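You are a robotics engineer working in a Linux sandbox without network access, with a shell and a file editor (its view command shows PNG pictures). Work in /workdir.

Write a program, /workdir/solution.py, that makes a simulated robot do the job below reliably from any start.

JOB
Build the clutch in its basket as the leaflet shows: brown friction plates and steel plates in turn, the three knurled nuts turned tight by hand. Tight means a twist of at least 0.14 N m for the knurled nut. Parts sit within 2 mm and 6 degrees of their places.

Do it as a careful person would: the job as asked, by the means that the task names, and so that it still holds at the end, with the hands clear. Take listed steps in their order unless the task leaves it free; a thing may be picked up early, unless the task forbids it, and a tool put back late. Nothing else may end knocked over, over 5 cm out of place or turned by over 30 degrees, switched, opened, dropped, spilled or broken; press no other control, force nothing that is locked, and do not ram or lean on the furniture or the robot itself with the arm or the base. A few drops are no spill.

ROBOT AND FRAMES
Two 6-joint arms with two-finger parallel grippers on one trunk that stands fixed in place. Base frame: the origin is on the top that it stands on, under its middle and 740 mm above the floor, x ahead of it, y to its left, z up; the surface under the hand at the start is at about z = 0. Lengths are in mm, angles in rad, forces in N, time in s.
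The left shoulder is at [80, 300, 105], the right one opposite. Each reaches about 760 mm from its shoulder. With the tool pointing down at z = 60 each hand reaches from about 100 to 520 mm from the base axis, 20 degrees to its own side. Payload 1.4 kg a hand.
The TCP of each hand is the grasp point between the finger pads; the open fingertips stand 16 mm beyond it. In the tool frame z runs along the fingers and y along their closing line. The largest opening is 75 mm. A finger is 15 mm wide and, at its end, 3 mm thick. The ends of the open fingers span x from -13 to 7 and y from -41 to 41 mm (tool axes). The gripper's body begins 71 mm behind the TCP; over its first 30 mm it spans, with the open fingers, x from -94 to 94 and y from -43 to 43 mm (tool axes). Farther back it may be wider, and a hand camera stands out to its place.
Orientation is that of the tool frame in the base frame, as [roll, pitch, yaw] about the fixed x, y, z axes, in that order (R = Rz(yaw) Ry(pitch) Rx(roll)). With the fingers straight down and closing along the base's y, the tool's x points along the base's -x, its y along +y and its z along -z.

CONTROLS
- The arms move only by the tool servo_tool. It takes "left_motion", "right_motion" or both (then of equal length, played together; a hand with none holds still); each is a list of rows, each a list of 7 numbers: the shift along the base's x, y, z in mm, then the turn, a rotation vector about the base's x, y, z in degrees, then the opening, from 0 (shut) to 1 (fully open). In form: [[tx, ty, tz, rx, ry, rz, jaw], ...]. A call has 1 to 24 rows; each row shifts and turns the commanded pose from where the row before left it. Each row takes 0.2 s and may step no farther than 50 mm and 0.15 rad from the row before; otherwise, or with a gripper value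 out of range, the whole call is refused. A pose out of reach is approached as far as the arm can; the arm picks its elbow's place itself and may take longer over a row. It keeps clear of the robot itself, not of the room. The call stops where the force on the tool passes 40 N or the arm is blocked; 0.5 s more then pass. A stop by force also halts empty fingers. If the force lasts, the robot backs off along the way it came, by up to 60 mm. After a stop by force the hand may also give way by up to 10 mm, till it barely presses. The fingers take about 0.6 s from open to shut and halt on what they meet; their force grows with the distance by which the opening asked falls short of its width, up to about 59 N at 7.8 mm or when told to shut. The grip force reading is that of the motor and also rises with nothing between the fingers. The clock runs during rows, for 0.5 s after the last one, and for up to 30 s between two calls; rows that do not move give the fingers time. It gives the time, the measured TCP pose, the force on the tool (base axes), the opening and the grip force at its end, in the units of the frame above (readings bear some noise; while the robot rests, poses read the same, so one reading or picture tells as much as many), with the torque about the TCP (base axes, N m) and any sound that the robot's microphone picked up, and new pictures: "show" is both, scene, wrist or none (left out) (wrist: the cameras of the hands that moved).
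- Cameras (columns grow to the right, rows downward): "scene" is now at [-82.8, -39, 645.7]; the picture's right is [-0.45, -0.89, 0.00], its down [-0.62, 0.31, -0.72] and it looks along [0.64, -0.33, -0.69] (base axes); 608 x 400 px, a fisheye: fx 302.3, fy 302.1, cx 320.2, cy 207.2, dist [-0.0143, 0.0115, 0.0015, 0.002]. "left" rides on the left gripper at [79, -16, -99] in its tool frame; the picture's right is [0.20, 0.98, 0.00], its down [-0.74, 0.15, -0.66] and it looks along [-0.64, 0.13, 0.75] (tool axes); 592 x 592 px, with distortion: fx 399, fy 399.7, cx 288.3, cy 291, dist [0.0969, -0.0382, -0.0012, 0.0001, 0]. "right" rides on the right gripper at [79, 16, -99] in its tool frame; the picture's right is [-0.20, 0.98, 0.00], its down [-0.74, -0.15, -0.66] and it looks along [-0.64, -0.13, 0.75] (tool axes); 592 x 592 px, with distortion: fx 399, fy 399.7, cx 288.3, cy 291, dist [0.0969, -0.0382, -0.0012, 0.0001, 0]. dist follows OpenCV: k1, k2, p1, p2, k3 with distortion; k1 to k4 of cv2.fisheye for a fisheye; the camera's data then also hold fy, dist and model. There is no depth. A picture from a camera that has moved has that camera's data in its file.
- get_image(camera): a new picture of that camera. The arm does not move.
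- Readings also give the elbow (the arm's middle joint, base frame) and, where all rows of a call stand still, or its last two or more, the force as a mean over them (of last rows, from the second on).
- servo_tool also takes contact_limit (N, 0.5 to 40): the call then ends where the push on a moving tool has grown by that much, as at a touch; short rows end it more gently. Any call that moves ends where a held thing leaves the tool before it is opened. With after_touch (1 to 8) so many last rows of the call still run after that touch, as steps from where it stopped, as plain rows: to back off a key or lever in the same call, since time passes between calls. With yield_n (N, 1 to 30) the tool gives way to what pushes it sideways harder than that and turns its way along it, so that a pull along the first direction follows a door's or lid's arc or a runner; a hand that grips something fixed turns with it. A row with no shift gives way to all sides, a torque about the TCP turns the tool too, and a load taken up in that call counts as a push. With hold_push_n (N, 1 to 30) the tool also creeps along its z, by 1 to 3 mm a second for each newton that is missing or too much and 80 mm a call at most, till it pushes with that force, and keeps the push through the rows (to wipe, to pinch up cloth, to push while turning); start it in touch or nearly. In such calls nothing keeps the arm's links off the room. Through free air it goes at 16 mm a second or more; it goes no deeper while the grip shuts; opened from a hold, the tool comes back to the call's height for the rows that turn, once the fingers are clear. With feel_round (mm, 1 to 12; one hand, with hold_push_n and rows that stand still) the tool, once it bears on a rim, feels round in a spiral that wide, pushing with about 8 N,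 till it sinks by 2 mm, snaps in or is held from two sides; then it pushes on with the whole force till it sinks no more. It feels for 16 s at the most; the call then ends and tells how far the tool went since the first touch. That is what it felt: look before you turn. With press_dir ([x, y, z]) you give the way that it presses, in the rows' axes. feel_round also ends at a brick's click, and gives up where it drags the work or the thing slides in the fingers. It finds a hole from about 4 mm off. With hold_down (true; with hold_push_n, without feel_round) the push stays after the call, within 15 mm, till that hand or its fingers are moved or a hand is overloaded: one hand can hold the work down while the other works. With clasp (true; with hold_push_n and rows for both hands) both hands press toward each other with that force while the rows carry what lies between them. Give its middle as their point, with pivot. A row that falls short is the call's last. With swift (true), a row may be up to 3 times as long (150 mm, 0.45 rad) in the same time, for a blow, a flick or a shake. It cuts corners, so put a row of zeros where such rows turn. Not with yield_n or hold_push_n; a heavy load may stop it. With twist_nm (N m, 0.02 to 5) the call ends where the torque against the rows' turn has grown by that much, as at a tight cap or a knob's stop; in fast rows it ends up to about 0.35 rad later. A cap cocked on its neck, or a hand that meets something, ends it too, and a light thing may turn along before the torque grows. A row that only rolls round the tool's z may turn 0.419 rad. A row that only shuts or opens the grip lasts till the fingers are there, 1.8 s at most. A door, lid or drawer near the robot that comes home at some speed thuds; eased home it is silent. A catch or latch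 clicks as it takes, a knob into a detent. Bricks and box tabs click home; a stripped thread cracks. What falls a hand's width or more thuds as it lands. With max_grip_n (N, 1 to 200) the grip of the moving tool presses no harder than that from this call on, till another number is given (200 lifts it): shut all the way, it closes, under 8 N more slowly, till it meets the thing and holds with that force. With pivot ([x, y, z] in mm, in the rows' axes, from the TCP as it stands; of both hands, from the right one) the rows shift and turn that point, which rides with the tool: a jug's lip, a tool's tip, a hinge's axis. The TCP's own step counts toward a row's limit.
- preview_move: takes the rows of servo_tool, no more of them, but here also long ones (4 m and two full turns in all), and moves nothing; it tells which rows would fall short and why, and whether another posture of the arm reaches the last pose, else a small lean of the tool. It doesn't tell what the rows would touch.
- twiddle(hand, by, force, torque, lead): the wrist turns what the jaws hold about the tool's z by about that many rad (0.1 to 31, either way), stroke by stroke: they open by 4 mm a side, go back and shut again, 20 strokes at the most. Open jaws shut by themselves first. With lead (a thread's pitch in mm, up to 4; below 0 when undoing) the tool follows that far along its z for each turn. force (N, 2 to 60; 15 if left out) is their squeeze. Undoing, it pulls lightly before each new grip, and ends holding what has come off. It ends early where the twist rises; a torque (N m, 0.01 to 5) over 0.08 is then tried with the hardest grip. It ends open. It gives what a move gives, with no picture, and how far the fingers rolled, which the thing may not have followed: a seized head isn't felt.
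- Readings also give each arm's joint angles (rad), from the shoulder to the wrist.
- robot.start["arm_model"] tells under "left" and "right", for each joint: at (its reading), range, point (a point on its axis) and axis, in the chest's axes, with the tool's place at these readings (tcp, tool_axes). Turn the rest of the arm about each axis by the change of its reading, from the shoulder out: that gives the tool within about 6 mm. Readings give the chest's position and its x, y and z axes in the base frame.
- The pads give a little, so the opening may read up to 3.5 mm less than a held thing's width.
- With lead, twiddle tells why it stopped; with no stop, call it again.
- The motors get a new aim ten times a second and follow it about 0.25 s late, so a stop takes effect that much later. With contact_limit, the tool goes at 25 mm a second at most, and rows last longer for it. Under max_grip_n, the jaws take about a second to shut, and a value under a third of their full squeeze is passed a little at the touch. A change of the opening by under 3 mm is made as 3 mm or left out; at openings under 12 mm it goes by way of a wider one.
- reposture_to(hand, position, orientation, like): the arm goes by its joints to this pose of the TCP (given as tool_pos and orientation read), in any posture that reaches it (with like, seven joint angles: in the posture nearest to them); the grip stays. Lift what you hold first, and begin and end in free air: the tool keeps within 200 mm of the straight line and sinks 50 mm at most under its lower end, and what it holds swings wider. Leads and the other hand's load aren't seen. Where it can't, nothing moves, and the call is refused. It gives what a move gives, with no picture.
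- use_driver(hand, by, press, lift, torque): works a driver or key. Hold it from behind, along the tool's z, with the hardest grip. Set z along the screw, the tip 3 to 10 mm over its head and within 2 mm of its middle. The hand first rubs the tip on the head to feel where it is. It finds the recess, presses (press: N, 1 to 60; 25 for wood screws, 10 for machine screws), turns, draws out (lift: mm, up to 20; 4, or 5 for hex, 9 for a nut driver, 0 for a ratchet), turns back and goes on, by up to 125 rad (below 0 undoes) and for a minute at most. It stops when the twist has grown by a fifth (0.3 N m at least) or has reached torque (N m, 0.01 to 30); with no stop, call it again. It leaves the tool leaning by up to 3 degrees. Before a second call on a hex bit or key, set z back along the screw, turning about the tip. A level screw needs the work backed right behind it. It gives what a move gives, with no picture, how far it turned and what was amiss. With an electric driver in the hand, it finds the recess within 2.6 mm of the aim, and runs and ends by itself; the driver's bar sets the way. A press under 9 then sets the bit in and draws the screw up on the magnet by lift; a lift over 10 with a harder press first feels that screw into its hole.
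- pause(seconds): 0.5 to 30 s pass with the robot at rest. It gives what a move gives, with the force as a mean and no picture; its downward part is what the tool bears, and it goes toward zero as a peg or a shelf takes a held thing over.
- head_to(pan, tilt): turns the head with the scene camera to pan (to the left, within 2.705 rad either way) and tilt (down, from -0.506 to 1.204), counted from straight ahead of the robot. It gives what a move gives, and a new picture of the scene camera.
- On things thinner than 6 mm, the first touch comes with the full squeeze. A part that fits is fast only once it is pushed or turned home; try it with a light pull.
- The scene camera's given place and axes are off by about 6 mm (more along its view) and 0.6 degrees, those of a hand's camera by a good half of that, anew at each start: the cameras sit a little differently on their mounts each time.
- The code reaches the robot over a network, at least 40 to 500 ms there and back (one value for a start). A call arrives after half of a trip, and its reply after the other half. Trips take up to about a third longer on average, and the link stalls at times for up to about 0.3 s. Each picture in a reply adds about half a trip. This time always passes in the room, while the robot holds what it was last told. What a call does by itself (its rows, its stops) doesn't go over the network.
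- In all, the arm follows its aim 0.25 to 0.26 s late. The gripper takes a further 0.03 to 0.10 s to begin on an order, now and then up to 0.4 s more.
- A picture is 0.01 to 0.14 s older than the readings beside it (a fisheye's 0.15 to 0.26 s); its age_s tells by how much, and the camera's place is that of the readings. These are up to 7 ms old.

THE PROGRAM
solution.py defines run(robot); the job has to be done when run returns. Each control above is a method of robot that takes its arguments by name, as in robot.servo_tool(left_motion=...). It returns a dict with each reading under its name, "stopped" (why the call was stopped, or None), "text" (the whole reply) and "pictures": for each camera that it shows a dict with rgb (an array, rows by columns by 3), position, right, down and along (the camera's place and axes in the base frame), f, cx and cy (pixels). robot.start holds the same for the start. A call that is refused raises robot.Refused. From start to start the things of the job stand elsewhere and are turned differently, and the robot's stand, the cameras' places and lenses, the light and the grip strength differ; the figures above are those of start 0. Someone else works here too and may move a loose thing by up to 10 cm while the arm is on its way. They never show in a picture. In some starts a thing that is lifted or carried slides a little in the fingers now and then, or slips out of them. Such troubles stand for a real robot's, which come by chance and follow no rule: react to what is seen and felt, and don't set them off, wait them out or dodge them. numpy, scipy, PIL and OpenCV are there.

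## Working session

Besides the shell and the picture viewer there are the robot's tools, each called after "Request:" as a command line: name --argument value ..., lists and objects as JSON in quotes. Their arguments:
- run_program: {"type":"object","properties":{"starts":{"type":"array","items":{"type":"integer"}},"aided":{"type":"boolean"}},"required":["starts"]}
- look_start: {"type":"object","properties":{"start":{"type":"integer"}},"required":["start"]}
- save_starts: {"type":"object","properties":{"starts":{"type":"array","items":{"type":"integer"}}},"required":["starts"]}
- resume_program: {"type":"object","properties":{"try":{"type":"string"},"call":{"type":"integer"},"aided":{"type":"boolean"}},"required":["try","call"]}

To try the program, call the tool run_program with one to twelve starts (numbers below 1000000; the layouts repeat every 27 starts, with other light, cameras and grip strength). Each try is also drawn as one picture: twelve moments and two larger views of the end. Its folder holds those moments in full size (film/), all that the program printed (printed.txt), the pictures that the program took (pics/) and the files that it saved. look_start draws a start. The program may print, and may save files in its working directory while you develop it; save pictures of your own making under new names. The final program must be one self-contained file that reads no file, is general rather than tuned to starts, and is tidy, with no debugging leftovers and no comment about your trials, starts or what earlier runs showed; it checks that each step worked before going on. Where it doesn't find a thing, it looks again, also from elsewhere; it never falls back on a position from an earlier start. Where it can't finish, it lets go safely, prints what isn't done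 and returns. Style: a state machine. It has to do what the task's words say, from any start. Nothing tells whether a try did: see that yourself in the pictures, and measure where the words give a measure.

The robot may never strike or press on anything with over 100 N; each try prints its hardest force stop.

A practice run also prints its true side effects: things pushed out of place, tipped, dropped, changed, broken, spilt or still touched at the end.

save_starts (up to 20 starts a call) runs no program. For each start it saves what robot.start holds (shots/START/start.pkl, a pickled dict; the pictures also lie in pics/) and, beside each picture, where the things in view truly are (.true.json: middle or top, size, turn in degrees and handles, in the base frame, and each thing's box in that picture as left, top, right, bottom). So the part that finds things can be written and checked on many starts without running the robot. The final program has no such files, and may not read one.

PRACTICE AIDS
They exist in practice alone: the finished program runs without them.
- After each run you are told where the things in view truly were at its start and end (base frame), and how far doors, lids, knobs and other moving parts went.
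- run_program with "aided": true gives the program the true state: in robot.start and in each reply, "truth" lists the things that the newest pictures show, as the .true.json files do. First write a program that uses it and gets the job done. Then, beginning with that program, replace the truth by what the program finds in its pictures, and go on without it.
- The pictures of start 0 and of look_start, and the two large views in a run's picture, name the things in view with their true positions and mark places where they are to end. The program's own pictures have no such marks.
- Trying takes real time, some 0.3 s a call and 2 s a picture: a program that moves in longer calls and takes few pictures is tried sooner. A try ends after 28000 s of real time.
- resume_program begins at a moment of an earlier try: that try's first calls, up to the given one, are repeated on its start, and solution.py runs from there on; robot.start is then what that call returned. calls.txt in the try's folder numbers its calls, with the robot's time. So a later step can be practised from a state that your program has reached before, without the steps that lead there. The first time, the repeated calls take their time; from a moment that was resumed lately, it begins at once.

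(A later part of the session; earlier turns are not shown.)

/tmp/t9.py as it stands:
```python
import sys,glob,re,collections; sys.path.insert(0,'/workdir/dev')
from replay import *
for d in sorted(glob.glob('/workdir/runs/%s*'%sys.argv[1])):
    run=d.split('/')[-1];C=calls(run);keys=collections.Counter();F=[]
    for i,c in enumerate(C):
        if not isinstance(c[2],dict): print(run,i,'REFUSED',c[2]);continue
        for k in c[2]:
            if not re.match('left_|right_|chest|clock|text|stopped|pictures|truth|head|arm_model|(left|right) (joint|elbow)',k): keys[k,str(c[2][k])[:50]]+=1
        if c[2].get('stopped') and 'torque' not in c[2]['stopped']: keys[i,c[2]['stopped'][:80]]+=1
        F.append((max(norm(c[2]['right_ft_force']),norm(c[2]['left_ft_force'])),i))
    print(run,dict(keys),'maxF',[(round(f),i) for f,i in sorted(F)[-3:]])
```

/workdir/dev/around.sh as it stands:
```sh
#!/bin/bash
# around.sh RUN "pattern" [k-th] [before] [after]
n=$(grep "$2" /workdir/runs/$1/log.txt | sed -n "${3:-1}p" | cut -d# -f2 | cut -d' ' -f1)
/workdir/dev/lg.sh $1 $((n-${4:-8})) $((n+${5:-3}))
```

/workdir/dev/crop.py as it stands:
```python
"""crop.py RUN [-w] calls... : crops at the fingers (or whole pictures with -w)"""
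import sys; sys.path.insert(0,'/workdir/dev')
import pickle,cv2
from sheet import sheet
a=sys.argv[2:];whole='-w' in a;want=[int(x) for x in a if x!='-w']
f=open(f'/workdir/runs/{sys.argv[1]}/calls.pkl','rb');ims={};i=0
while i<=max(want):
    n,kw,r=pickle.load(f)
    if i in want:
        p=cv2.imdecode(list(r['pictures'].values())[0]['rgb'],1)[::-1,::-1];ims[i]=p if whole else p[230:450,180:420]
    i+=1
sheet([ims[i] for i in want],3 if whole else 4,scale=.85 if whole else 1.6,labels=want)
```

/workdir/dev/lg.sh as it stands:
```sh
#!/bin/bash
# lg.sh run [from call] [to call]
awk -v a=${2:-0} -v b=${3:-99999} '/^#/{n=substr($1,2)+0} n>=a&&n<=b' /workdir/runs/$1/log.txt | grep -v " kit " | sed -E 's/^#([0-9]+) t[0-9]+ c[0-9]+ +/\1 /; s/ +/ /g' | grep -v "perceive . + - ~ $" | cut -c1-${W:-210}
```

```bash
cd /workdir; cat src/g_world.py
```

```text
# ---------------------------------------------------------------- what is known of the bench

CELLS = plan_grid(BENCH[0] + 10, BENCH[1], 20, 4).reshape(-1, 3)
PALM = Shape().block(BODY)


def in_clutch(part):
    return norm(part.p[:2]) < 62 and part.p[2] > 25


def lies_on(a, b):
    """Whether part a would be moved if part b were lifted."""
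    if a is b or norm((a.p - b.p)[:2]) > a.kind.radius + b.kind.radius + 25:
        return False
    A, B = (apply(part.T, part.kind.shape.skin(2)) for part in (a, b))
    over, under = (P[cKDTree(Q[:, :2]).query(P[:, :2], distance_upper_bound=2.5)[0] < 9] for P, Q in ((A, B), (B, A)))
    if not len(over):
        return False
    if a.kind in SMALL and b.kind in PLATES and tilt(a.T) > 12:
        return over[:, 2].max() > under[:, 2].min()
    if b.kind in SMALL and a.kind in PLATES and tilt(b.T) > 12:
        return under[:, 2].max() <= over[:, 2].min()
    return over[:, 2].mean() > under[:, 2].mean()


def refit(view, part, cov):
    """Fits a part near its known pose; a fit from farther off counts only if it is clearly better."""
    best, kind = Fit(part.T), part.kind
    trials = [(part.T, sigmas, 0.015) for sigmas in ((1.5, 1, 0.7), (3, 2, 1.5, 1, 0.7), (6, 4, 2.5, 1.5, 1, 0.7))]
    if kind in SMALL and not kind.either_way:
        trials.append((part.T @ FLIP, (6, 4, 2.5, 1.5, 1, 0.7), 0.04))
    for T, sigmas, margin in trials:
        fit = rating(view, kind, view.fit(kind.shape, T, cov, sigmas=sigmas, but=part), part)
        if fit.score > best.score + margin:
            best = fit
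    if kind.fold and best.score:
        turns = [best.T @ pose(rz(radians(a))) for a in np.linspace(0, kind.fold, 12, endpoint=False)]
        T = max(turns, key=lambda T: agreement(view, kind.shape, T, part))
        fit = best if T is turns[0] else rating(view, kind, view.fit(kind.shape, T, cov, but=part), part)
        if fit.score > best.score + 0.015:
            best = fit
    return best


def sits(part, seat, proud=0.0):
    """Whether a part is seen in its seat; a small one's height and lean show less exactly than a plate's."""
    height, lean = (2.5, 7) if part.kind in SMALL else (1.7, 4.5)
    off, upright = part.p - seat[:3, 3], min(tilt(part.T), 180 - tilt(part.T) if part.kind.either_way else 180)
    return norm(off[:2]) < 2 and -height < off[2] < height + proud and upright < lean


def grounded(view, kind, T, floor):
    """Slides a small part's pose along the line of sight till it rests on what lies under it."""
    skin, ray = apply(T, kind.shape.skin(2)), unit(T[:3, 3] - view.eye)
    low = skin[skin[:, 2].argmin()]
    under = floor[(norm(floor[:, :2] - low[:2], axis=1) < 3) & (floor[:, 2] < low[2] + 4), 2]
    air = min(low[2], low[2] - max(under, default=0.0), key=abs)
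    return pose(None, -ray * air / ray[2]) @ T if kind in SMALL and abs(air) < 4 and leaning(T) else T


class World:
    """The arms, the fixture and the parts, as the pictures have shown them."""

    def __init__(self, robot):
        self.robot = robot
        self.right, self.left = self.arms = Arm(robot, 'right'), Arm(robot, 'left')
        self.fixture, self.furniture, self.parts = Fixture(), [], []
        self.ghosts = []                        # parts that have turned out to be none
        self.load = self.held = None            # the part in the hand, and its pose in the tool frame
        self.seen = np.zeros(len(CELLS), bool)

    def loose(self, kind=None):
        return [p for p in self.parts if not p.built and p is not self.load and kind in (None, p.kind)]

    def solids(self, arm, *but):
        """All that an arm has to keep clear of."""
        columns = [(ARM_COLUMN, pose(None, other.base() * [1, 1, 0])) for other in self.arms if other is not arm]
        parts = [(p.kind.shape, p.T) for p in self.parts if p not in but and p is not self.load]
        return self.fixture.members + self.furniture + columns + parts

    def floor(self, *but):
        """Points on all that lies or stands on the table."""
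        solids = self.solids(None, *but)
        return np.vstack([apply(T, shape.skin(4 if shape.size()[1] < 170 else 15)) for shape, T in solids])

    def likely(self, rounds):
        """The cells worth searching: first those round the fixture, later all."""
        x, y = np.abs(CELLS[:, :2] - (50, 0)).T
        near = ((x < 260) & (y < 520)) | (rounds > 1)
        taken = np.abs(CELLS[:, :2]).max(1) < 66
        for shape, T in self.furniture + [(ARM_COLUMN, pose(None, arm.base() * [1, 1, 0])) for arm in self.arms]:
            if shape is not ARM_PLATE:
                taken |= shape.hides(apply(inv(T), 1e4 * UP), apply(inv(T), CELLS), 5)
        return near & ~taken

    def spots(self, arm, part, R, cost=0.0):
        """Bare places within easy reach of the right arm, where an arm could put a part down.

        R is the part's turn there, with x pointing away from the right arm's base.
        """
        kind, floor = part.kind, self.floor(part)
        places = [(*cell[:2], resting(kind, R, 0)) for cell in CELLS[self.seen & on_bench(CELLS, 80)]]
        spare = cKDTree(floor[:, :2]).query(np.reshape(places, (-1, 3))[:, :2])[0] - kind.radius - 6 * (kind is FRICTION)
        for at in STANDS if kind in PLATES else []:
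            gaps = [norm(p.p[:2] - at) - p.kind.radius for p in self.parts if p is not part]
            places, spare = places + [(*at, 12 + kind.half)], np.r_[spare, min(gaps + [999]) - kind.radius]
        places = np.reshape(places, (-1, 3))
        own, right = (norm((places - a.base())[:, :2], axis=1) for a in (arm, self.right))
        costs = ((right - 320) / 70) ** 2 + (np.maximum(own - 400, 0) / 60) ** 2 + norm(places - part.p, axis=1) / 150
        costs += np.maximum(45 - spare, 0) / 8 + np.where(spare < (8 if kind in PLATES else 18), np.inf, 0)
        costs[norm((places - part.p)[:, :2], axis=1) < 45] = np.inf
        goals = []
        while len(goals) < 3 and len(costs) and costs.min() < np.inf:
            best = costs.argmin()
            x, y, _ = places[best] - self.right.base()
            goals.append(Goal(pose(rz(np.arctan2(y, x)) @ R, places[best]), fall=9, cost=cost + costs[best]))
            costs[norm(places - places[best], axis=1) < 70] = np.inf
        return goals

    # -- the scene camera

    def find_bench(self):
        """Finds the fixture and the leaflet, turning the head where the first picture doesn't show them."""
        picture = self.robot.start['pictures']['scene']
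        for pan in (-0.4, 0.1, -0.8, None):
            view = View(picture)
            fit = find_fixture(view)
            if fit.score > 0.36 and fit.count > 500:
                break
            if pan is None:
                raise Trouble('the basket is not to be seen')
            picture = self.robot.head_to(pan=pan, tilt=0.9)['pictures']['scene']
        view.T = inv(fit.T) @ view.T
        stand = inv(pose(swing(fit.T[:3, 2], UP) @ fit.T[:3, :3], fit.T[:3, 3] * [1, 1, 0]))
        self.furniture = [(WALL, pose()), (BINS, pose()), (POLE, stand), (LEAFLET, find_leaflet(view).T)]
        for arm in self.arms:
            arm.stand = stand
            self.furniture.append((ARM_PLATE, stand @ pose(None, arm.foot * [1, 1, 0])))

    # -- the hands' cameras

    def find_mount(self, arm, picture):
        """Finds where the camera sits on the hand from where its picture shows the fingers."""
        view = View(picture)
        guesses = [pose(None, depth * view.T[:3, 2]) @ arm.reading for depth in range(-12, 13, 4)]
        fit = view.search(finger_shape(arm.width), guesses, spread(7, 7, 0.35, 0.35), 40)
        arm.mount = inv(fit.T if fit.score > 0.4 else arm.reading) @ view.T
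        return fit.score > 0.6

    def stage(self, view, arm):
        """Gives a hand's picture its camera's true pose and the solids that stand in it."""
        tool = arm.tool()
        if self.load:
            self.load.T = tool @ self.held
        view.T = tool @ arm.mount
        view.solids = [(arm, finger_shape(arm.width), tool), (arm, PALM, tool)]
        view.solids += [(self.fixture, shape, T) for shape, T in self.fixture.members]
        view.solids += [(part, part.kind.shape, part.T) for part in self.parts]
        view.solids += [(self, shape, T) for shape, T in self.furniture]
        view.solids += [(self, ARM_FOOT if a is arm else ARM_COLUMN, pose(None, a.base() * [1, 1, 0])) for a in self.arms]

    def fixture_in(self, view, arm, cov):
        """Fits the fixture to a hand's picture, searching as widely as the arm's errors call for."""
        own = self.fixture
        if not arm.calibrated:
            draws = np.random.default_rng(0).multivariate_normal(np.zeros(6), cov, 16)
            slid = sorted((view.slide(own, nudge(pose(), d), 90, own) for d in draws), key=lambda f: -f.score)
            fits = [view.fit(own, f.T, cov, pose(), (6, 4, 4, 2.5, 1.5, 1, 0.7), own) for f in slid[:4]]
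            return max(fits, key=lambda f: f.score)
        middle = view.ground(view.centre * [1, 0.7], 20)
        A = np.c_[np.eye(3), np.cross(np.eye(3), middle).T]
        doubt = np.sqrt(np.trace(A @ cov @ A.T)) * view.scale(middle)
        fit = view.fit(own, pose(), cov, but=own)
        if fit.count and fit.score < 0.45:
            wider = view.fit(own, view.slide(own, pose(), int(3 * doubt) + 3, own).T, cov, pose(), but=own)
            fit = max(fit, wider, key=lambda f: f.score)
        return fit

    def follow_basket(self, view):
        """Notes how the basket has turned on its base, with all that is built into it."""
        own = self.fixture
        fit = view.fit(BASKET, own.basket, spread(0.5, 0.3, 0.2, 2), but=own)
        if fit.score > 0.4 and fit.count > 250:
            turn = pose(rz(gap(own.basket, fit.T)[5]))
            own.basket = turn @ own.basket
            for part in self.parts:
                part.T = turn @ part.T if part.built else part.T

    def look(self, arm):
        """Takes a picture with a hand's camera, and corrects the arm's errors by the fixture in it."""
        view = View(arm.play([], 0, show='wrist')['pictures'][arm.hand])
        for again in (True, False):
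            self.stage(view, arm)
            J, cov, before = arm.sensitivity(), arm.cov, arm.tool()
            fit = self.fixture_in(view, arm, J @ cov @ J.T)
            if fit.score < 0.36 or fit.count < (100 if arm.calibrated else 500):
                return view
            arm.learn(J, fit)
            arm.calibrated = True
            if not again or norm(gap(before, arm.tool())[:3]) < 4:
                break
            arm.cov = cov
        self.stage(view, arm)
        if view.scale(HUB_TOP * UP) > 1.5:
            self.follow_basket(view)
            self.stage(view, arm)
        return view

    def revisit(self, view, part):
        """Fits a known part anew, and forgets it if it is plainly not there; tells whether it is in doubt."""
        kind, scale = part.kind, view.scale(part.p)
        shown = view.shows(apply(part.T, kind.shape.skin(4)), part).mean()
        if shown < 0.4 or scale < view.focal[0] / SIGHT:
            return False
        level = not leaning(part.T, 4)
        cov = spread(3, 0.1, 0.5, 8) if level and kind in SMALL else spread(3, 0.7, 2, 3) if level else spread(3, 2, 4, 4)
        fit = refit(view, part, cov)
        if fit.score < FOUND + 0.1:
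            wider = rating(view, kind, view.search(kind.shape, [part.T], cov, int(7 * scale), part, True), part)
            fit = max(fit, wider, key=lambda f: f.score)
        if level and kind in SMALL and fit.count and not in_clutch(part):
            fit = self.relevel(view, part, fit, cov)
        closer = scale * shown > 1.25 * part.sure
        if fit.score > FOUND + (0.08 if closer and shown > 0.7 else 0):
            if scale * shown > 0.75 * part.sure:
                part.T = fit.T if level else grounded(view, kind, fit.T, self.floor(part))
                part.sure, part.score = scale * shown, fit.score
            part.view = view.given
        elif shown > 0.7 and (scale * shown > 0.6 * part.sure or fit.score < 0.15):
            self.parts.remove(part)
        doubted = part in self.parts and kind in SMALL and closer and fit.score < CLEAR and not in_clutch(part)
        view.solids = [s for s in view.solids if s[0] is not part]
        view.solids += [(part, kind.shape, part.T)] * (part in self.parts and not doubted)
        return doubted

    def relevel(self, view, part, fit, cov):
        """Tries a small part's fit on each height that it could stand on along the line of sight."""
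        kind, pixel = part.kind, view.project(fit.T[:3, 3])
        heights = [resting(kind, fit.T[:3, :3], z) for z in levels(view, kind, pixel, self.floor(part))]
        others = [pose(fit.T[:3, :3], view.ground(pixel, z)) for z in heights if abs(z - fit.T[2, 3]) > 1.5]
        fits = [rating(view, kind, view.fit(kind.shape, T, cov, but=part), part) for T in others]
        bonus = 0.04 if len(others) < len(heights) else -0.04
        return max([fit] + fits, key=lambda f: f.score + bonus * (f is fit))

    def discover(self, view, doubted):
        """Adds the parts that a picture shows and that are not known yet, or that it shows to be otherwise."""
        def add(kind, fit):
            if fit.score < FOUND:
                return
            fit.T = grounded(view, kind, fit.T, floor)
            p, skin = fit.T[:3, 3], apply(fit.T, kind.shape.skin(4))
            shown = view.shows(skin).mean()
            for part in [part for part in doubted if norm(np.cross(part.p - p, unit(p - view.eye))) < 11]:
                same = part.kind is kind and part.view is view.given and norm(part.p - p) < 2 and abs(tilt(part.T) - tilt(fit.T)) < 8
                if same or (part.view is view.given and fit.score < part.score + 0.01):
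                    return
                self.parts = [other for other in self.parts if other is not part]
            rivals = self.parts + [ghost for ghost in self.ghosts if ghost.kind is kind]
            twin = any((part.kind in SMALL) == (kind in SMALL) and norm(part.p - p) < 11 for part in rivals)
            if shown > 0.35 and not twin and skin[:, 2].min() > -4 and (kind in SMALL or skin[:, 2].min() < 20):
                self.parts.append(Part(kind, fit.T, view.scale(p) * shown, view.given, fit.score))
                view.solids.append((self.parts[-1], kind.shape, fit.T))

        def wanted(kind):
            return sum(p.built for p in self.parts if p.kind is kind) < kind.count

        floor = self.floor()
        for p in ring_places(view, 14) if any(map(wanted, PLATES)) else []:
            known = any(part.kind in PLATES and norm((part.p - p)[:2]) < 25 for part in self.parts)
            if not known and norm(p[:2]) > 60 and view.shows(hoop(pose(None, p), 45)).mean() > 0.33:
                add(*plate_at(view, p))
        floor = self.floor(*doubted)
        for colour, kinds in (('red', [SPRING]), ('yellow', [NUT]), ('metal', [BEARING, PIN, RETAINER])):
            kinds = list(filter(wanted, kinds))
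            for pixel, mask in blobs(view, colour) if kinds else []:
                add(*small_part_at(view, kinds, pixel, mask, floor))

    def weed(self):
        """Drops the poorer of two parts in one place, and those that fit poorly where a kind seems to have too many."""
        for a, b in combinations(sorted(self.loose(), key=lambda p: -p.score * p.sure), 2):
            if norm(a.p - b.p) < 6 and (a.kind in SMALL) == (b.kind in SMALL) and a in self.parts and b in self.parts:
                self.parts.remove(b)
        for kind in PLATES + SMALL:
            loose = sorted(self.loose(kind), key=lambda p: -p.score)
            accounted = sum(p.kind is kind for p in self.parts) - len(loose)
            for part in loose[max(kind.count - accounted, 0):]:
                if part.score < FOUND + 0.12:
                    self.parts.remove(part)

    def perceive(self, arm):
        """Looks, and brings what is known of the loose parts up to date."""
        view = self.look(arm)
        self.discover(view, [part for part in sorted(self.loose(), key=lambda p: -p.p[2]) if self.revisit(view, part)])
        self.weed()
        near = norm(CELLS - view.eye, axis=1) < SIGHT - 50
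        near[near] = view.framed(view.project(CELLS[near]), 25)
        view.solids = [s for s in view.solids if s[1] not in (STAND, RACK, FRICTION.shape, STEEL.shape)]
        self.seen[near] |= view.shows(CELLS[near])
        return view

    def forget(self, part, radius):
        """Gives a part up, and with it what was known of the bench round it."""
        self.parts = [p for p in self.parts if p is not part]
        self.seen[norm((CELLS - part.p)[:, :2], axis=1) < radius] = False

    def weigh(self, view, arm):
        """Finds how the part lies in the fingers; tells whether it is there."""
        part, tool = self.load, arm.tool()
        frame = np.kron(np.eye(2), tool[:3, :3])
        sizes = [2, 1.2, 2, 3, 5, 3] if part.kind in PLATES else [2, 0.5, 2, 2, 6, 2]
        cov = frame @ np.diag(np.r_[sizes[:3], radians(sizes[3:])] ** 2) @ frame.T
        fit = refit(view, part, cov)
        if fit.score < 0.55:
            pad = pose(None, (0, 0, 12))
            guesses = [tool @ pad @ pose(ry(radians(a))) @ inv(pad) @ self.held for a in (0, -8, 8, -17, 17, -28, 28, -42, 42)]
            wider = rating(view, part.kind, view.search(part.kind.shape, guesses, cov, 28, but=part), part)
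            fit = wider if wider.score > fit.score + 0.04 else fit
        if fit.score < 0.33:
            return False
        slid = max(norm(np.cross(fit.T[:3, 3] - part.p, unit(part.p - view.eye))) - 1.2, 0)
        part.T = view.ranged(fit.T, part.p, np.diag(0.5 + slid ** 2 * np.array([0.3, 0.3, 3]))) if part.kind in SMALL else fit.T
        self.held = inv(tool) @ part.T
        return True

    def seated(self, view, part, seat):
        """Finds how a part lies that has been let go over its seat."""
        part.T, cov = seat, spread(1.5, 2, 2, 3)
        fit = refit(view, part, cov)
        for height in (-3, 3, 7, 12, 18) if fit.score < 0.55 else ():
            other = rating(view, part.kind, view.fit(part.kind.shape, lifted(seat, height), cov, but=part), part)
            fit = other if other.score > fit.score + 0.04 else fit
        part.T = view.ranged(fit.T, seat[:3, 3], spread(0.5, 1.5, 0, 0)) if part.kind in SMALL else fit.T
        part.sure, part.view, part.score = view.scale(part.p), view.given, fit.score
```

```bash
cd /workdir; for r in 023_start132 023_start144; do echo $r; dev/lg.sh $r | grep -A2 -E "== rake|TROUBLE" | grep -v "^--" | cut -c1-170; done; dev/around.sh 023_start139 "does not go into" 1 22 3 | cut -c1-250
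```

```text
023_start132
134 == rake PP(-50.6,-379.6,16.7 t8 y-3)s2.1 
134 raking ('(-46.2,-395.6,31.1 t130 y-155)', '(-79.6,-322.9,31.1 t130 y-155)', array([-0.27, 0.98, 1.1 , 0.25, 1.66, -1.43]))
139 == inspect PP(-84.0,-306.9,16.7 t8 y-3)s0.0 
177 == rake bear(-112.4,-192.3,12.2 t44 y-36)s2.1 
177 raking ('(-119.4,-191.4,30.5 t130 y-153)', '(-140.1,-151.5,30.5 t130 y-153)', array([-0.18, 0.26, 2.34, -0.26, 1.7 , -1.4 ]))
182 == inspect bear(-133.1,-152.4,12.2 t44 y-36)s0.0 
513 !! TROUBLE the fingers did not get round the knurled nut
513 == recover 
514 == choose todo2
521 !! TROUBLE the fingers missed the knurled nut
521 == recover 
522 == choose todo2
627 == rake nut(102.2,-290.1,9.9 t90 y52)s2.2 
627 raking ('(99.7,-294.5,26.0 t124 y-140)', '(48.0,-233.4,26.0 t124 y-140)', array([ 0. , 0.92, 1.32, -0.02, 1.67, -1.43]))
633 == inspect nut(50.4,-229.1,9.9 t90 y52)s0.0 
641 == rake nut(92.7,-279.2,9.9 t90 y-137)s2.2 
641 raking ('(92.1,-285.6,25.1 t130 y-140)', '(40.4,-224.6,25.1 t130 y-140)', array([ 0. , 0.9 , 1.27, 0.15, 1.66, -1.43]))
646 == inspect nut(41.0,-218.2,9.9 t90 y-137)s0.0 
650 == rake nut(74.6,-259.0,9.9 t90 y41)s2.3 
650 raking ('(73.9,-265.5,25.1 t130 y-140)', '(44.9,-231.1,25.1 t130 y-140)', array([ 0. , 0.8 , 1.47, 0.06, 1.66, -1.43]))
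655 == inspect nut(45.5,-224.6,9.9 t90 y41)s0.0 
658 == rake nut(49.4,-234.1,9.9 t90 y-139)s2.2 
658 raking ('(48.7,-240.5,25.1 t130 y-140)', '(30.7,-219.1,25.1 t130 y-140)', array([ 0. , 0.68, 1.69, -0.04, 1.67, -1.42]))
664 == inspect nut(31.4,-212.6,9.9 t90 y-139)s0.0 
023_start144
85 !! TROUBLE the fingers did not get round the steel plate
85 == recover 
86 == choose todo16
529 == rake nut(100.5,-176.4,9.9 t90 y-57)s2.2TRUE(106.1,-172.4,10.0 t90 y34 z[-4.0, 24.0]) 
529 raking ('(103.9,-179.3,26.0 t124 y-71)', '(61.4,-194.2,26.0 t124 y-71)', array([ 0.08, -0.11, 2.89, -0.6 , 1.34, -1.76]))
534 == inspect nut(58.0,-191.2,9.9 t90 y-57)s0.0TRUE(93.2,-176.9,10.0 t90 y29 z[0.0, 20.0]) 
269 weigh True 0.49 [-0.4 -0.2 -0.1|-2.0 6.8 0.5] part (-13.9,23.6,83.4 t7 y-44) w15.5 F [1.7 1.3 5.8] TRUE(-12.7,22.6,81.0 t7 y-51 z[66.0, 96.0])
272 weigh True 0.52 [-1.0 0.5 -0.7|-1.7 29.6 0.9] part (-13.8,21.7,116.9 t30 y-44) w15.5 F [ 1.3 -0.4 0.9] TRUE(-14.1,21.2,114.0 t1 y-52 z[100.0, 128.0])
274 weigh True 0.58 [2.3 -1.5 1.0|0.8 10.1 -1.4] part (-8.7,17.5,83.9 t7 y-45) w15.5 F [-1.3 -0.1 5.3] TRUE(-12.7,22.6,84.0 t8 y-51 z[69.0, 99.0])
277 weigh True 0.58 [0.1 -0.1 -0.1|-0.3 0.5 0.6] part (-14.0,24.3,116.8 t2 y-45) w15.5 F [ 1.1 -0.3 2.2] TRUE(-17.7,29.0,116.0 t1 y-51 z[102.0, 130.0])
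279 weigh True 0.61 [0.1 0.0 -0.1|0.1 -0.8 -0.3] part (-10.3,18.7,78.8 t3 y-46) w15.5 F [ 1.3 -0.4 1.1] TRUE(-14.1,24.0,78.0 t2 y-51 z[64.0, 92.0])
282 weigh True 0.57 [0.0 0.0 -0.1|-0.2 0.4 0.4] part (-13.0,27.3,116.5 t1 y-44) w15.5 F [-1.4 0.8 0.9] TRUE(-17.0,32.5,116.0 t1 y-50 z[102.0, 130.0])
284 weigh True 0.52 [-0.9 -0.1 -0.7|0.5 -9.8 -0.2] part (4.6,17.9,100.2 t15 y-45) w15.5 F [ 0.5 -0.3 5.3] TRUE(1.4,22.6,98.0 t6 y-50 z[83.0, 113.0])
287 weigh True 0.56 [-0.3 0.1 -0.2|0.2 0.1 -0.3] part (-21.3,27.4,108.3 t3 y-45) w15.5 F [-1.1 -0.6 -0.3] TRUE(-24.7,31.8,107.0 t12 y-51 z[92.0, 123.0])
289 weigh True 0.48 [-0.1 -0.1 -0.1|-1.2 -0.2 1.5] part (-22.3,24.5,77.2 t1 y-45) w15.5 F [-10.4 -2.8 12.1] TRUE(-26.9,31.1,76.0 t11 y-50 z[61.0, 92.0])
290 !! TROUBLE the spring does not go into its place
290 == recover 
292 weigh True 0.57 [0.6 -0.4 0.2|1.0 0.2 -1.2] part (-19.1,22.8,128.5 t2 y-45) w15.5 F [ 0.3 -0.3 -1.2] TRUE(-22.6,28.3,128.0 t12 y-50 z[112.0, 144.0])
292 == carry 
293 == put_down 
```

```bash
cd /workdir; dev/lg.sh 023_start139 250 345 | cut -c1-200; python /tmp/t9.py 023
```

```text
250 weigh True 0.56 [0.0 -0.0 -0.0|-0.3 -0.2 0.0] part (26.3,-0.8,118.5 t0 y-30) w15.4 F [1.3 1. 1.9] TRUE(26.2,-0.7,118.0 t6 y-71 z[103.0, 134.0])
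252 weigh True 0.54 [0.1 0.0 0.1|-0.4 0.6 0.1] part (26.5,-0.0,77.9 t1 y-30) w15.4 F [2.1 0.4 2.8] TRUE(26.9,-0.0,78.0 t6 y-71 z[63.0, 93.0])
253 grip 26 -> 26.5 tool (28.5,-1.4,101.3 t170 y150)
254 == check 
255 seated spr 0.66 n0 (26.4,0.1,74.0 t0 y0) off [-0.1 0.0 -0.5|0.1 -0.1 -0.0] TRUE(25.5,-0.0,75.0 t0 y-71 z[61.0, 89.0]) turn 0.1
255 == choose todo8
255 == inspect spr(166.9,438.2,13.9 t1 y0)s1.4TRUE(166.9,438.4,14.0 t0 y21 z[0.0, 28.0]) 
255 plan spr(166.9,438.2,13.9 t1 y0)s1.4 r cost 5.9 slant 22 w17 held [ 5.17 0. 19.97] q [1.27 0.89 0.88 0.93 1.58 0.03] -> seat (-13.3,22.9,74.5 t0 y-30)
257 == grasp spr(167.0,437.6,13.9 t1 y-1)s2.3TRUE(166.9,438.4,14.0 t0 y21 z[0.0, 28.0]) 
261 grip 0 -> 15.5 tool (164.8,435.6,34.7 t157 y-152)
263 weigh True 0.57 [-1.3 0.5 -1.7|1.1 -6.3 -0.3] part (167.7,437.6,60.8 t7 y28) w15.5 F [0.3 1.5 0.8] TRUE(168.3,438.4,61.0 t1 y21 z[47.0, 75.0])
263 == carry 
264 == insert 
265 weigh True 0.53 [-0.1 0.1 0.0|0.4 -1.0 -0.1] part (-11.9,22.6,126.8 t1 y-44) w15.5 F [2.7 0. 0.5] TRUE(-11.3,21.2,125.0 t8 y-51 z[110.0, 140.0])
267 weigh True 0.53 [0.0 -0.1 0.0|0.6 0.1 -0.1] part (-13.3,23.3,119.7 t1 y-45) w15.5 F [0.9 0.1 0.4] TRUE(-12.7,22.6,118.0 t8 y-51 z[103.0, 133.0])
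269 weigh True 0.49 [-0.4 -0.2 -0.1|-2.0 6.8 0.5] part (-13.9,23.6,83.4 t7 y-44) w15.5 F [1.7 1.3 5.8] TRUE(-12.7,22.6,81.0 t7 y-51 z[66.0, 96.0])
272 weigh True 0.52 [-1.0 0.5 -0.7|-1.7 29.6 0.9] part (-13.8,21.7,116.9 t30 y-44) w15.5 F [ 1.3 -0.4 0.9] TRUE(-14.1,21.2,114.0 t1 y-52 z[100.0, 128.0])
274 weigh True 0.58 [2.3 -1.5 1.0|0.8 10.1 -1.4] part (-8.7,17.5,83.9 t7 y-45) w15.5 F [-1.3 -0.1 5.3] TRUE(-12.7,22.6,84.0 t8 y-51 z[69.0, 99.0])
277 weigh True 0.58 [0.1 -0.1 -0.1|-0.3 0.5 0.6] part (-14.0,24.3,116.8 t2 y-45) w15.5 F [ 1.1 -0.3 2.2] TRUE(-17.7,29.0,116.0 t1 y-51 z[102.0, 130.0])
279 weigh True 0.61 [0.1 0.0 -0.1|0.1 -0.8 -0.3] part (-10.3,18.7,78.8 t3 y-46) w15.5 F [ 1.3 -0.4 1.1] TRUE(-14.1,24.0,78.0 t2 y-51 z[64.0, 92.0])
282 weigh True 0.57 [0.0 0.0 -0.1|-0.2 0.4 0.4] part (-13.0,27.3,116.5 t1 y-44) w15.5 F [-1.4 0.8 0.9] TRUE(-17.0,32.5,116.0 t1 y-50 z[102.0, 130.0])
284 weigh True 0.52 [-0.9 -0.1 -0.7|0.5 -9.8 -0.2] part (4.6,17.9,100.2 t15 y-45) w15.5 F [ 0.5 -0.3 5.3] TRUE(1.4,22.6,98.0 t6 y-50 z[83.0, 113.0])
287 weigh True 0.56 [-0.3 0.1 -0.2|0.2 0.1 -0.3] part (-21.3,27.4,108.3 t3 y-45) w15.5 F [-1.1 -0.6 -0.3] TRUE(-24.7,31.8,107.0 t12 y-51 z[92.0, 123.0])
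289 weigh True 0.48 [-0.1 -0.1 -0.1|-1.2 -0.2 1.5] part (-22.3,24.5,77.2 t1 y-45) w15.5 F [-10.4 -2.8 12.1] TRUE(-26.9,31.1,76.0 t11 y-50 z[61.0, 92.0])
290 !! TROUBLE the spring does not go into its place
290 == recover 
292 weigh True 0.57 [0.6 -0.4 0.2|1.0 0.2 -1.2] part (-19.1,22.8,128.5 t2 y-45) w15.5 F [ 0.3 -0.3 -1.2] TRUE(-22.6,28.3,128.0 t12 y-50 z[112.0, 144.0])
292 == carry 
293 == put_down 
294 weigh True 0.65 [1.0 0.5 0.6|-0.4 11.1 0.7] part (-127.8,-49.7,56.3 t11 y-54) w15.5 F [ 0.3 0.9 -0.8] TRUE(-130.8,-44.5,56.0 t10 y-60 z[41.0, 72.0])
295 CUT stopped in row 11 (right hand): the force on the tool passed its limit at 46 N (the readings are from after the stop); the commanded pose is now the measured one
296 grip 26 -> 25.6 tool (-137.5,-38.2,41.1 t118 y128)
298 perceive r + - ~ spr(-132.0,-47.8,13.9 t1 y-54)s2.3
298 == choose todo8
298 == inspect spr(-132.0,-47.8,13.9 t1 y-54)s2.3TRUE(-132.9,-45.3,14.0 t0 y-59 z[0.0, 28.0]) 
298 plan spr(-132.0,-47.8,13.9 t1 y-54)s2.3 r cost 0.1 slant 0 w17 held [ 0.5 0. 19. ] q [-0.13 0.31 1.84 0.96 1.62 0.04] -> seat (-13.2,22.9,74.5 t0 y-60)
300 perceive r + - ~ spr(-130.7,-46.3,13.9 t1 y-54)s2.2 nut(135.6,-179.4,7.1 t1 y-0)s0.8
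300 == grasp spr(-130.7,-46.3,13.9 t1 y-54)s2.2TRUE(-132.9,-45.3,14.0 t0 y-59 z[0.0, 28.0]) 
303 grip 0 -> 15.4 tool (-131.6,-45.9,32.9 t179 y126)
305 weigh True 0.58 [0.4 0.1 0.4|0.4 0.9 -0.0] part (-130.0,-48.2,55.0 t1 y-54) w15.4 F [-0.6 -0.3 -0.2] TRUE(-132.9,-46.7,57.0 t1 y-59 z[43.0, 71.0])
305 == carry 
306 == insert 
307 weigh True 0.52 [-0.0 -0.0 0.1|0.1 0.3 -0.0] part (-14.2,24.1,130.5 t1 y-45) w15.4 F [-1.9 0.3 -0.8] TRUE(-14.8,24.7,131.0 t1 y-50 z[117.0, 145.0])
309 weigh True 0.52 [-0.8 0.1 -5.1|-1.8 48.0 1.0] part (-11.9,21.7,123.7 t48 y-44) w15.4 F [3.1 0.3 1.4] TRUE(-12.7,22.6,119.0 t1 y-50 z[105.0, 133.0])
311 weigh True 0.39 [2.2 -1.5 0.6|1.0 36.4 -0.8] part (1.1,7.3,111.4 t28 y-47) w15.5 F [-2. -0.9 10.5] TRUE(-5.7,17.0,111.0 t29 y-42 z[95.0, 128.0])
314 weigh True 0.47 [1.3 0.4 0.6|0.0 -14.8 -0.7] part (-14.7,24.6,118.1 t14 y-45) w15.5 F [ 0.5 -1. 3. ] TRUE(-19.1,30.4,114.0 t13 y-40 z[99.0, 130.0])
316 weigh True 0.58 [1.0 -0.2 0.5|-0.3 -7.9 0.6] part (4.7,20.7,104.3 t15 y-45) w15.5 F [-0.2 -0.1 6.4] TRUE(-0.0,25.5,103.0 t7 y-40 z[87.0, 118.0])
319 weigh True 0.62 [0.0 0.3 -0.1|0.6 0.1 -1.2] part (-25.9,30.7,91.3 t7 y-44) w15.5 F [-0.7 0.2 -1. ] TRUE(-31.1,36.8,92.0 t15 y-40 z[76.0, 108.0])
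321 weigh True 0.54 [-1.6 0.0 -1.0|-0.1 -0.7 0.2] part (-19.5,24.3,77.9 t1 y-45) w15.5 F [-15.1 -4.2 14. ] TRUE(-25.5,31.1,76.0 t9 y-41 z[61.0, 91.0])
324 weigh True 0.54 [-0.2 0.2 -0.1|0.1 4.1 -0.4] part (-18.3,25.7,106.3 t7 y-45) w15.5 F [-0.8 0.5 0.2] TRUE(-23.3,31.8,105.0 t12 y-40 z[89.0, 120.0])
326 weigh True 0.50 [-0.7 -0.0 -0.5|1.0 -2.2 -2.2] part (-15.3,28.7,82.8 t4 y-44) w15.5 F [-22.5 -3.6 13.2] TRUE(-21.2,35.4,80.0 t10 y-39 z[64.0, 95.0])
329 weigh True 0.62 [0.5 -0.0 0.3|-0.4 5.8 0.9] part (-13.8,23.4,110.4 t7 y-44) w15.5 F [-1.3 0.5 1.6] TRUE(-19.8,29.7,108.0 t15 y-38 z[92.0, 125.0])
330 CUT stopped in row 11 (right hand): the force on the tool passed its limit at 42 N (the readings are from after the stop); the commanded pose is now the measured one
331 weigh True 0.51 [0.7 -0.5 0.3|-0.3 15.5 3.2] part (-12.0,27.0,94.9 t12 y-44) w15.5 F [-1.7 -0.3 -0.1] TRUE(-19.1,34.6,92.0 t10 y-38 z[77.0, 108.0])
332 !! TROUBLE the spring does not go into its place
332 == recover 
334 weigh True 0.56 [-0.1 -0.0 -0.1|-0.0 1.4 0.2] part (-12.1,28.3,130.4 t14 y-43) w15.5 F [-0.2 1.3 -0.4] TRUE(-19.1,36.1,128.0 t10 y-38 z[112.0, 144.0])
334 == carry 
335 == put_down 
336 weigh True 0.61 [-0.5 0.1 -0.6|0.0 -4.3 -0.1] part (-126.4,-50.8,55.0 t82 y-60) w15.5 F [-0.3 0.4 0.6] TRUE(-132.2,-44.5,65.0 t83 y-17 z[54.0, 76.0])
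338 grip 26 -> 25.6 tool (-129.5,-51.1,22.5 t176 y126)
340 perceive r + spr(-134.2,-44.1,11.9 t73 y-18)s2.3 - spr(-130.0,-50.0,9.0 t87 y-55)s1.1 ~ 
340 == choose todo8
340 == inspect spr(-134.2,-44.1,11.9 t73 y-18)s2.3TRUE(-135.1,-46.0,8.0 t90 y36 z[-1.0, 18.0]) 
340 plan spr(-134.2,-44.1,11.9 t73 y-18)s2.3 r cost 32.3 slant 53 w17 held [ 9.91 0. 17.13] q [-0.14 0.7 1.41 1.39 1.6 0.01] -> spot (-190.0,-90.0,14.0 t0 y-67)
342 == grasp spr(-133.7,-45.6,11.2 t77 y-11)s2.1TRUE(-135.1,-46.0,8.0 t90 y36 z[-1.0, 18.0]) 
023_start132 {} maxF [(15, 315), (15, 253), (15, 147)]
023_start133 {} maxF [(13, 298), (14, 296), (14, 233)]
023_start134 {} maxF [(15, 10), (16, 241), (16, 235)]
023_start139 {('stops so far', '1, the hardest at 46 N'): 35, (295, 'stopped in row 11 (right hand): the force on the tool passed its limit at 46 N ('): 1, ('stops so far', '2, the hardest at 46 N'): 412, (330, 'stopped in row 11 (right hand): the force on the tool passed its limit at 42 N ('): 1} maxF [(21, 321), (26, 326), (27, 325)]
023_start142 {} maxF [(14, 17), (15, 164), (15, 471)]
023_start144 {} maxF [(13, 69), (13, 64), (13, 291)]
023_start146 {} maxF [(12, 164), (13, 352), (13, 335)]
023_start147 {('right hand out of reach, approached as far as the arm can', "row 3 (row 3: the arm would meet the robot's body;"): 1} maxF [(15, 72), (15, 120), (15, 126)]
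023_start149 {} maxF [(15, 270), (16, 282), (17, 268)]
023_start150 {} maxF [(14, 323), (15, 564), (15, 246)]
023_start154 {} maxF [(17, 216), (17, 493), (18, 207)]
023_start158 {} maxF [(12, 151), (12, 306), (13, 308)]
```

```bash
cd /workdir; python dev/crop.py 023_start139 267 269 272 274 307 309 311 294; cat dev/replay.py; cat src/c_vision.py
```

```text
"""Replays a run from a snapshot up to a call, open loop, with the current code: job,view,arm = at(run, call)"""
import sys,glob,pickle; sys.path.insert(0,'/workdir/dev')
import soldev as S; from soldev import *
from sheet import sheet
_C={}
def calls(run):
    if run not in _C:
        f=open(f'/workdir/runs/{run}/calls.pkl','rb');L=[]
        while True:
            try: L.append(pickle.load(f))
            except Exception: break
        _C.clear();_C[run]=L
    return _C[run]
def reply(run,i):
    r=dict(calls(run)[i][2])
    if r.get('pictures'): r['pictures']={k:{**v,'rgb':cv2.imdecode(v['rgb'],1) if v['rgb'].ndim<3 else v['rgb']} for k,v in r['pictures'].items()}
    return r
class R:
    n=0;last={};Refused=KeyError
    def servo_tool(s,**k): return s.last
def load(run,i,name=''):
    rb=R();S._L.update(robot=rb,path='/tmp/x.txt',keep=True,snap=False)
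    f=max(f for f in glob.glob(f'/workdir/runs/{run}/snap/*{name}.pkl') if int(f.split('/')[-1][:4])<i)
    return restore(f),int(f.split('/')[-1][:4]),rb
def at(run,i,name=''):
    """state from the last snapshot before call i; arms' errors followed through the pictures in between"""
    job,n,rb=load(run,i,name);w=job.world;view=None
    for k in range(n+1,i+1):
        nm,kw,r=calls(run)[k]
        if not isinstance(r,dict) or nm!='servo_tool': continue
        arm=w.right if 'right_motion' in kw else w.left;rb.last=reply(run,k);rb.n=k
        if r.get('pictures'): view=w.look(arm)
        else: arm.read(rb.last)
    return job,view,arm
def truth(run,i):
    r0=calls(run)[0][2];out=[]
    K=next((inv(pose(rz(radians(b['yaw']+90)),(*b['centre'][:2],0))) for c in calls(run) if isinstance(c[2],dict) for b in c[2].get('truth') or [] if 'basket' in b['name']))
    return [(S._SH[t['name']],apply(K,t['centre']),t['tilt'],t['foot_top_z']) for t in calls(run)[i][2].get('truth') or [] if t['name'] in S._SH]

# ---------------------------------------------------------------- pictures and edge fits

@dataclass
class Fit:
    T: np.ndarray
    score: float = 0.0          # how much of the outline lies on edges of the picture
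    count: int = 0              # edge points in sight
    info: np.ndarray = None     # what the picture tells of the pose (an inverse covariance)


class View:
    """A picture, its lens, its camera's pose T, and the known solids that may stand in front of things."""

    def __init__(self, picture):
        self.rgb = np.ascontiguousarray(picture['rgb'])
        u, _, vt = np.linalg.svd(np.array([picture['right'], picture['down'], picture['along']], float).T)
        self.given = self.T = pose(u @ vt, picture['position'])
        self.focal = np.array([picture['f'], picture.get('fy', picture['f'])])
        self.centre = np.array([picture['cx'], picture['cy']])
        self.dist = np.array(picture['dist'], float)
        self.fisheye = picture['model'] == 'fisheye'
        self.soft = cv2.GaussianBlur(22 * np.sqrt(self.rgb.astype(np.float32) + 12), (0, 0), 0.7)
        self.solids, self.cache = [], {}

    @property
    def eye(self):
        return self.T[:3, 3]

    def project(self, P):
        X, k = (np.asarray(P, float) - self.eye) @ self.T[:3, :3], self.dist
        if self.fisheye:
            r = np.hypot(X[..., 0], X[..., 1]) + 1e-9
            t = np.arctan2(r, X[..., 2])
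            scale = t * np.polyval([k[3], k[2], k[1], k[0], 1], t * t) / r
            return X[..., :2] * scale[..., None] * self.focal + self.centre
        z = np.maximum(X[..., 2], 1e-3)
        x, y = X[..., 0] / z, X[..., 1] / z
        r2 = np.minimum(x * x + y * y, 1.6)
        g = 1 + r2 * (k[0] + r2 * (k[1] + r2 * k[4]))
        return np.stack([x * g + 2 * k[2] * x * y + k[3] * (r2 + 2 * x * x),
                         y * g + 2 * k[3] * x * y + k[2] * (r2 + 2 * y * y)], -1) * self.focal + self.centre

    def rays(self, uv):
        uv = np.asarray(uv, float)
        lens = np.array([[self.focal[0], 0, self.centre[0]], [0, self.focal[1], self.centre[1]], [0, 0, 1]])
        undistort = cv2.fisheye.undistortPoints if self.fisheye else cv2.undistortPoints
        flat = undistort(uv.reshape(-1, 1, 2), lens, self.dist).reshape(uv.shape)
        return unit(np.concatenate([flat, np.ones(flat.shape[:-1] + (1,))], -1)) @ self.T[:3, :3].T

    def ground(self, uv, z):
        """Where the pixels' rays meet the height z."""
        d = self.rays(uv)
        return self.eye + d * ((z - self.eye[2]) / np.minimum(d[..., 2], -1e-3))[..., None]

    def scale(self, p):
        """Pixels to a millimetre at p."""
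        return self.focal[0] / norm(p - self.eye)

    def framed(self, uv, border=3):
        return np.all((uv > border) & (uv < np.array(self.rgb.shape[1::-1]) - 1 - border), axis=-1)

    def behind(self, shape, T, P, grow=0.5):
        """Which points a solid hides."""
        centre, radius = shape.size()
        back = inv(T)
        eye, Q = apply(back, self.eye), apply(back, P)
        rays = unit(Q - eye)
        hidden = (centre - eye) @ (centre - eye) - (rays @ (centre - eye)) ** 2 < (radius + grow) ** 2
        if hidden.any():
            hidden[hidden] = shape.hides(eye, Q[hidden], grow)
        return hidden

    def shows(self, P, but=None):
        """Which points are in the picture, with no known solid (but those of one owner) in front of them."""
        seen = self.framed(self.project(P))
        if not seen.any():
            return seen
        middle = P[seen].mean(0)
        line, width = middle - self.eye, norm(P[seen] - middle, axis=1).max()
        for owner, shape, T in self.solids:
            centre, radius = shape.size()
            offset = apply(T, centre) - self.eye
            apart = norm(offset - line * np.clip(offset @ line / (line @ line), 0, 1))
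            if owner is not but and apart < radius + width:
                seen[seen] = ~self.behind(shape, T, P[seen])
        return seen

    def edges(self, shape, T, but=None):
        """The shape's edge points that are in sight, and their tangents, in its own frame."""
        eye = apply(inv(T), self.eye)
        P, D = shape.outline(eye)
        keep = norm(np.cross(unit(P - eye), D), axis=1) > 0.3
        keep[keep] = ~shape.hides(eye, P[keep])
        keep[keep] = self.shows(apply(T, P[keep]), but)
        return P[keep], D[keep]

    def trace(self, P, D):
        """Pixels and picture normals of edge points."""
        uv = self.project(P)
        return uv, unit(self.project(P + 0.2 * D) - uv)[:, ::-1] * [1, -1]

    def steps(self, uv, normal, reach):
        """The strongest changes of colour along each normal: their offsets and weights."""
        s = np.arange(-reach - 0.5, reach + 0.6, 0.5)
        line, along = uv[:, None] + s[:, None] * normal[:, None], 1.2 * normal[:, None, ::-1] * [1, -1]
        a, b, c = (sample(self.soft, line + k * along) for k in (-1, 0, 1))
        mean = (a + b + c) / 3
        g = np.maximum(norm(mean[:, 2:] - mean[:, :-2], axis=-1) - norm(c - a, axis=-1)[:, 1:-1] / 2.4, 0)
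        left, mid, right = g[:, :-2], g[:, 1:-1], g[:, 2:]
        peak = np.where((mid > left) & (mid >= right) & (mid > 3), mid, 0)
        at = s[2:-2] + 0.25 * (left - right) / np.minimum(left - 2 * mid + right, -1e-6) * (peak > 0)
        best = np.argsort(-peak, 1)[:, :4]
        peak = np.take_along_axis(peak, best, 1)
        return np.take_along_axis(at, best, 1), peak / (peak + 12)

    def fit(self, shape, T, cov, prior=None, sigmas=(4, 2.5, 1.5, 1, 0.7), but=None):
        """Draws the shape from T onto the picture's edges; cov is how far it may be from the prior pose."""
        prior, stiffness = T if prior is None else prior, inv(cov)
        for k, sigma in enumerate(sigmas):
            if k % 2 == 0:
                P, D = self.edges(shape, T, but)
            if len(P) < 8:
                return Fit(T)
            X = apply(T, P)
            uv, normal = self.trace(X, D @ T[:3, :3].T)
            at, strength = self.steps(uv, normal, int(2.5 * sigma + 2))
            G = np.stack([((self.project(X + 0.01 * e) - uv) * normal).sum(1) * 100 for e in np.eye(3)], 1)
            J, off, d = np.c_[G, np.cross(X - T[:3, 3], G)], gap(prior, T), np.zeros(6)
            for _ in range(8):
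                pull = strength * np.exp(-0.5 * ((at - (J @ d)[:, None]) / sigma) ** 2)
                total = pull.sum(1)
                found = total / (total + 0.25)
                weight = found / (2 * sigma ** 2)
                info = J.T @ (J * weight[:, None])
                d = np.linalg.solve(info + stiffness,
                                    J.T @ (weight * (pull * at).sum(1) / (total + 1e-9)) - stiffness @ off)
            T = nudge(T, d)
        return Fit(T, found.mean(), len(P), info)

    def ranged(self, T, prior, cov):
        """A small thing's size tells its distance poorly: slides its pose along the line of sight toward a prior place."""
        ray = unit(T[:3, 3] - self.eye)
        pull = ray @ inv(cov[:3, :3])
        return pose(None, ray * (pull @ (prior - T[:3, 3])) / (pull @ ray + 1 / 16)) @ T

    def grain(self):
        """The edges' directions as doubled angles, weighted by how clear the edges are."""
        if 'grain' not in self.cache:
            gx, gy = cv2.Sobel(self.soft, -1, 1, 0) / 8, cv2.Sobel(self.soft, -1, 0, 1) / 8
            xx, yy, xy = (gx * gx).sum(2), (gy * gy).sum(2), (gx * gy).sum(2)
            m = np.sqrt(xx + yy) + 1e-6
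            weight = (m > 2) / ((m + 8) * m)
            self.cache['grain'] = cv2.GaussianBlur(np.dstack([(xx - yy) * weight, 2 * xy * weight]), (0, 0), 1.5)
        return self.cache['grain']

    def slide(self, shape, T, reach, but=None, level=False):
        """Slides the shape across the picture, by up to reach pixels, to where its outline matches best.

        It swings about the eye, or with level it keeps its height and its turn.
        """
        P, D = self.edges(shape, T, but)
        if len(P) < 8:
            return Fit(T)
        uv, n = self.trace(apply(T, P), D @ T[:3, :3].T)
        pixel = uv.round().astype(int)
        (x0, y0), (x1, y1) = pixel.min(0), pixel.max(0) + 1
        template = np.zeros((y1 - y0, x1 - x0, 2), np.float32)
        np.add.at(template, (pixel[:, 1] - y0, pixel[:, 0] - x0),
                  np.c_[n[:, 0] ** 2 - n[:, 1] ** 2, 2 * n[:, 0] * n[:, 1]])
        padded = cv2.copyMakeBorder(self.grain(), *[reach] * 4, cv2.BORDER_CONSTANT)
        match = cv2.matchTemplate(padded[y0:y1 + 2 * reach, x0:x1 + 2 * reach], template, cv2.TM_CCORR) / len(P)
        _, score, _, place = cv2.minMaxLoc(match)
        if level:
            return Fit(pose(T[:3, :3], self.ground(self.project(T[:3, 3]) + place - reach, T[2, 3])), score, len(P))
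        turn = swing(*self.rays([uv.mean(0), uv.mean(0) + place - reach]))
        return Fit(pose(turn, self.eye - turn @ self.eye) @ T, score, len(P))

    def search(self, shape, guesses, cov, reach, but=None, level=False):
        """The best fit from several guesses."""
        slid = sorted((self.slide(shape, T, reach, but, level) for T in guesses), key=lambda f: -f.score)
        return max((self.fit(shape, f.T, cov, but=but) for f in slid[:4]), key=lambda f: f.score)


def sample(image, uv):
    uv = np.asarray(uv, np.float32)
    grid = uv if uv.ndim == 3 else uv[None]
    values = cv2.remap(image, grid[..., 0], grid[..., 1], cv2.INTER_LINEAR, borderMode=cv2.BORDER_REPLICATE)
    return values if uv.ndim == 3 else values[0]


class Fixture:
    """The basket with its base, the stands and the racks, fitted as one. The basket can turn on its base."""

    def __init__(self):
        self.basket = pose()

    @property
    def members(self):
        return [(BASKET, self.basket)] + FIXED

    def outline(self, eye):
        points, tangents = [], []
        for shape, T in self.members:
            own_eye = apply(inv(T), eye)
            P, D = shape.outline(own_eye)
            keep = ~shape.hides(own_eye, P)
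            points.append(apply(T, P[keep]))
            tangents.append(D[keep] @ T[:3, :3].T)
        return np.vstack(points), np.vstack(tangents)

    def hides(self, eye, P):
        return (norm(P[:, :2], axis=1) > 66) & BASKET.hides(eye, P)
```

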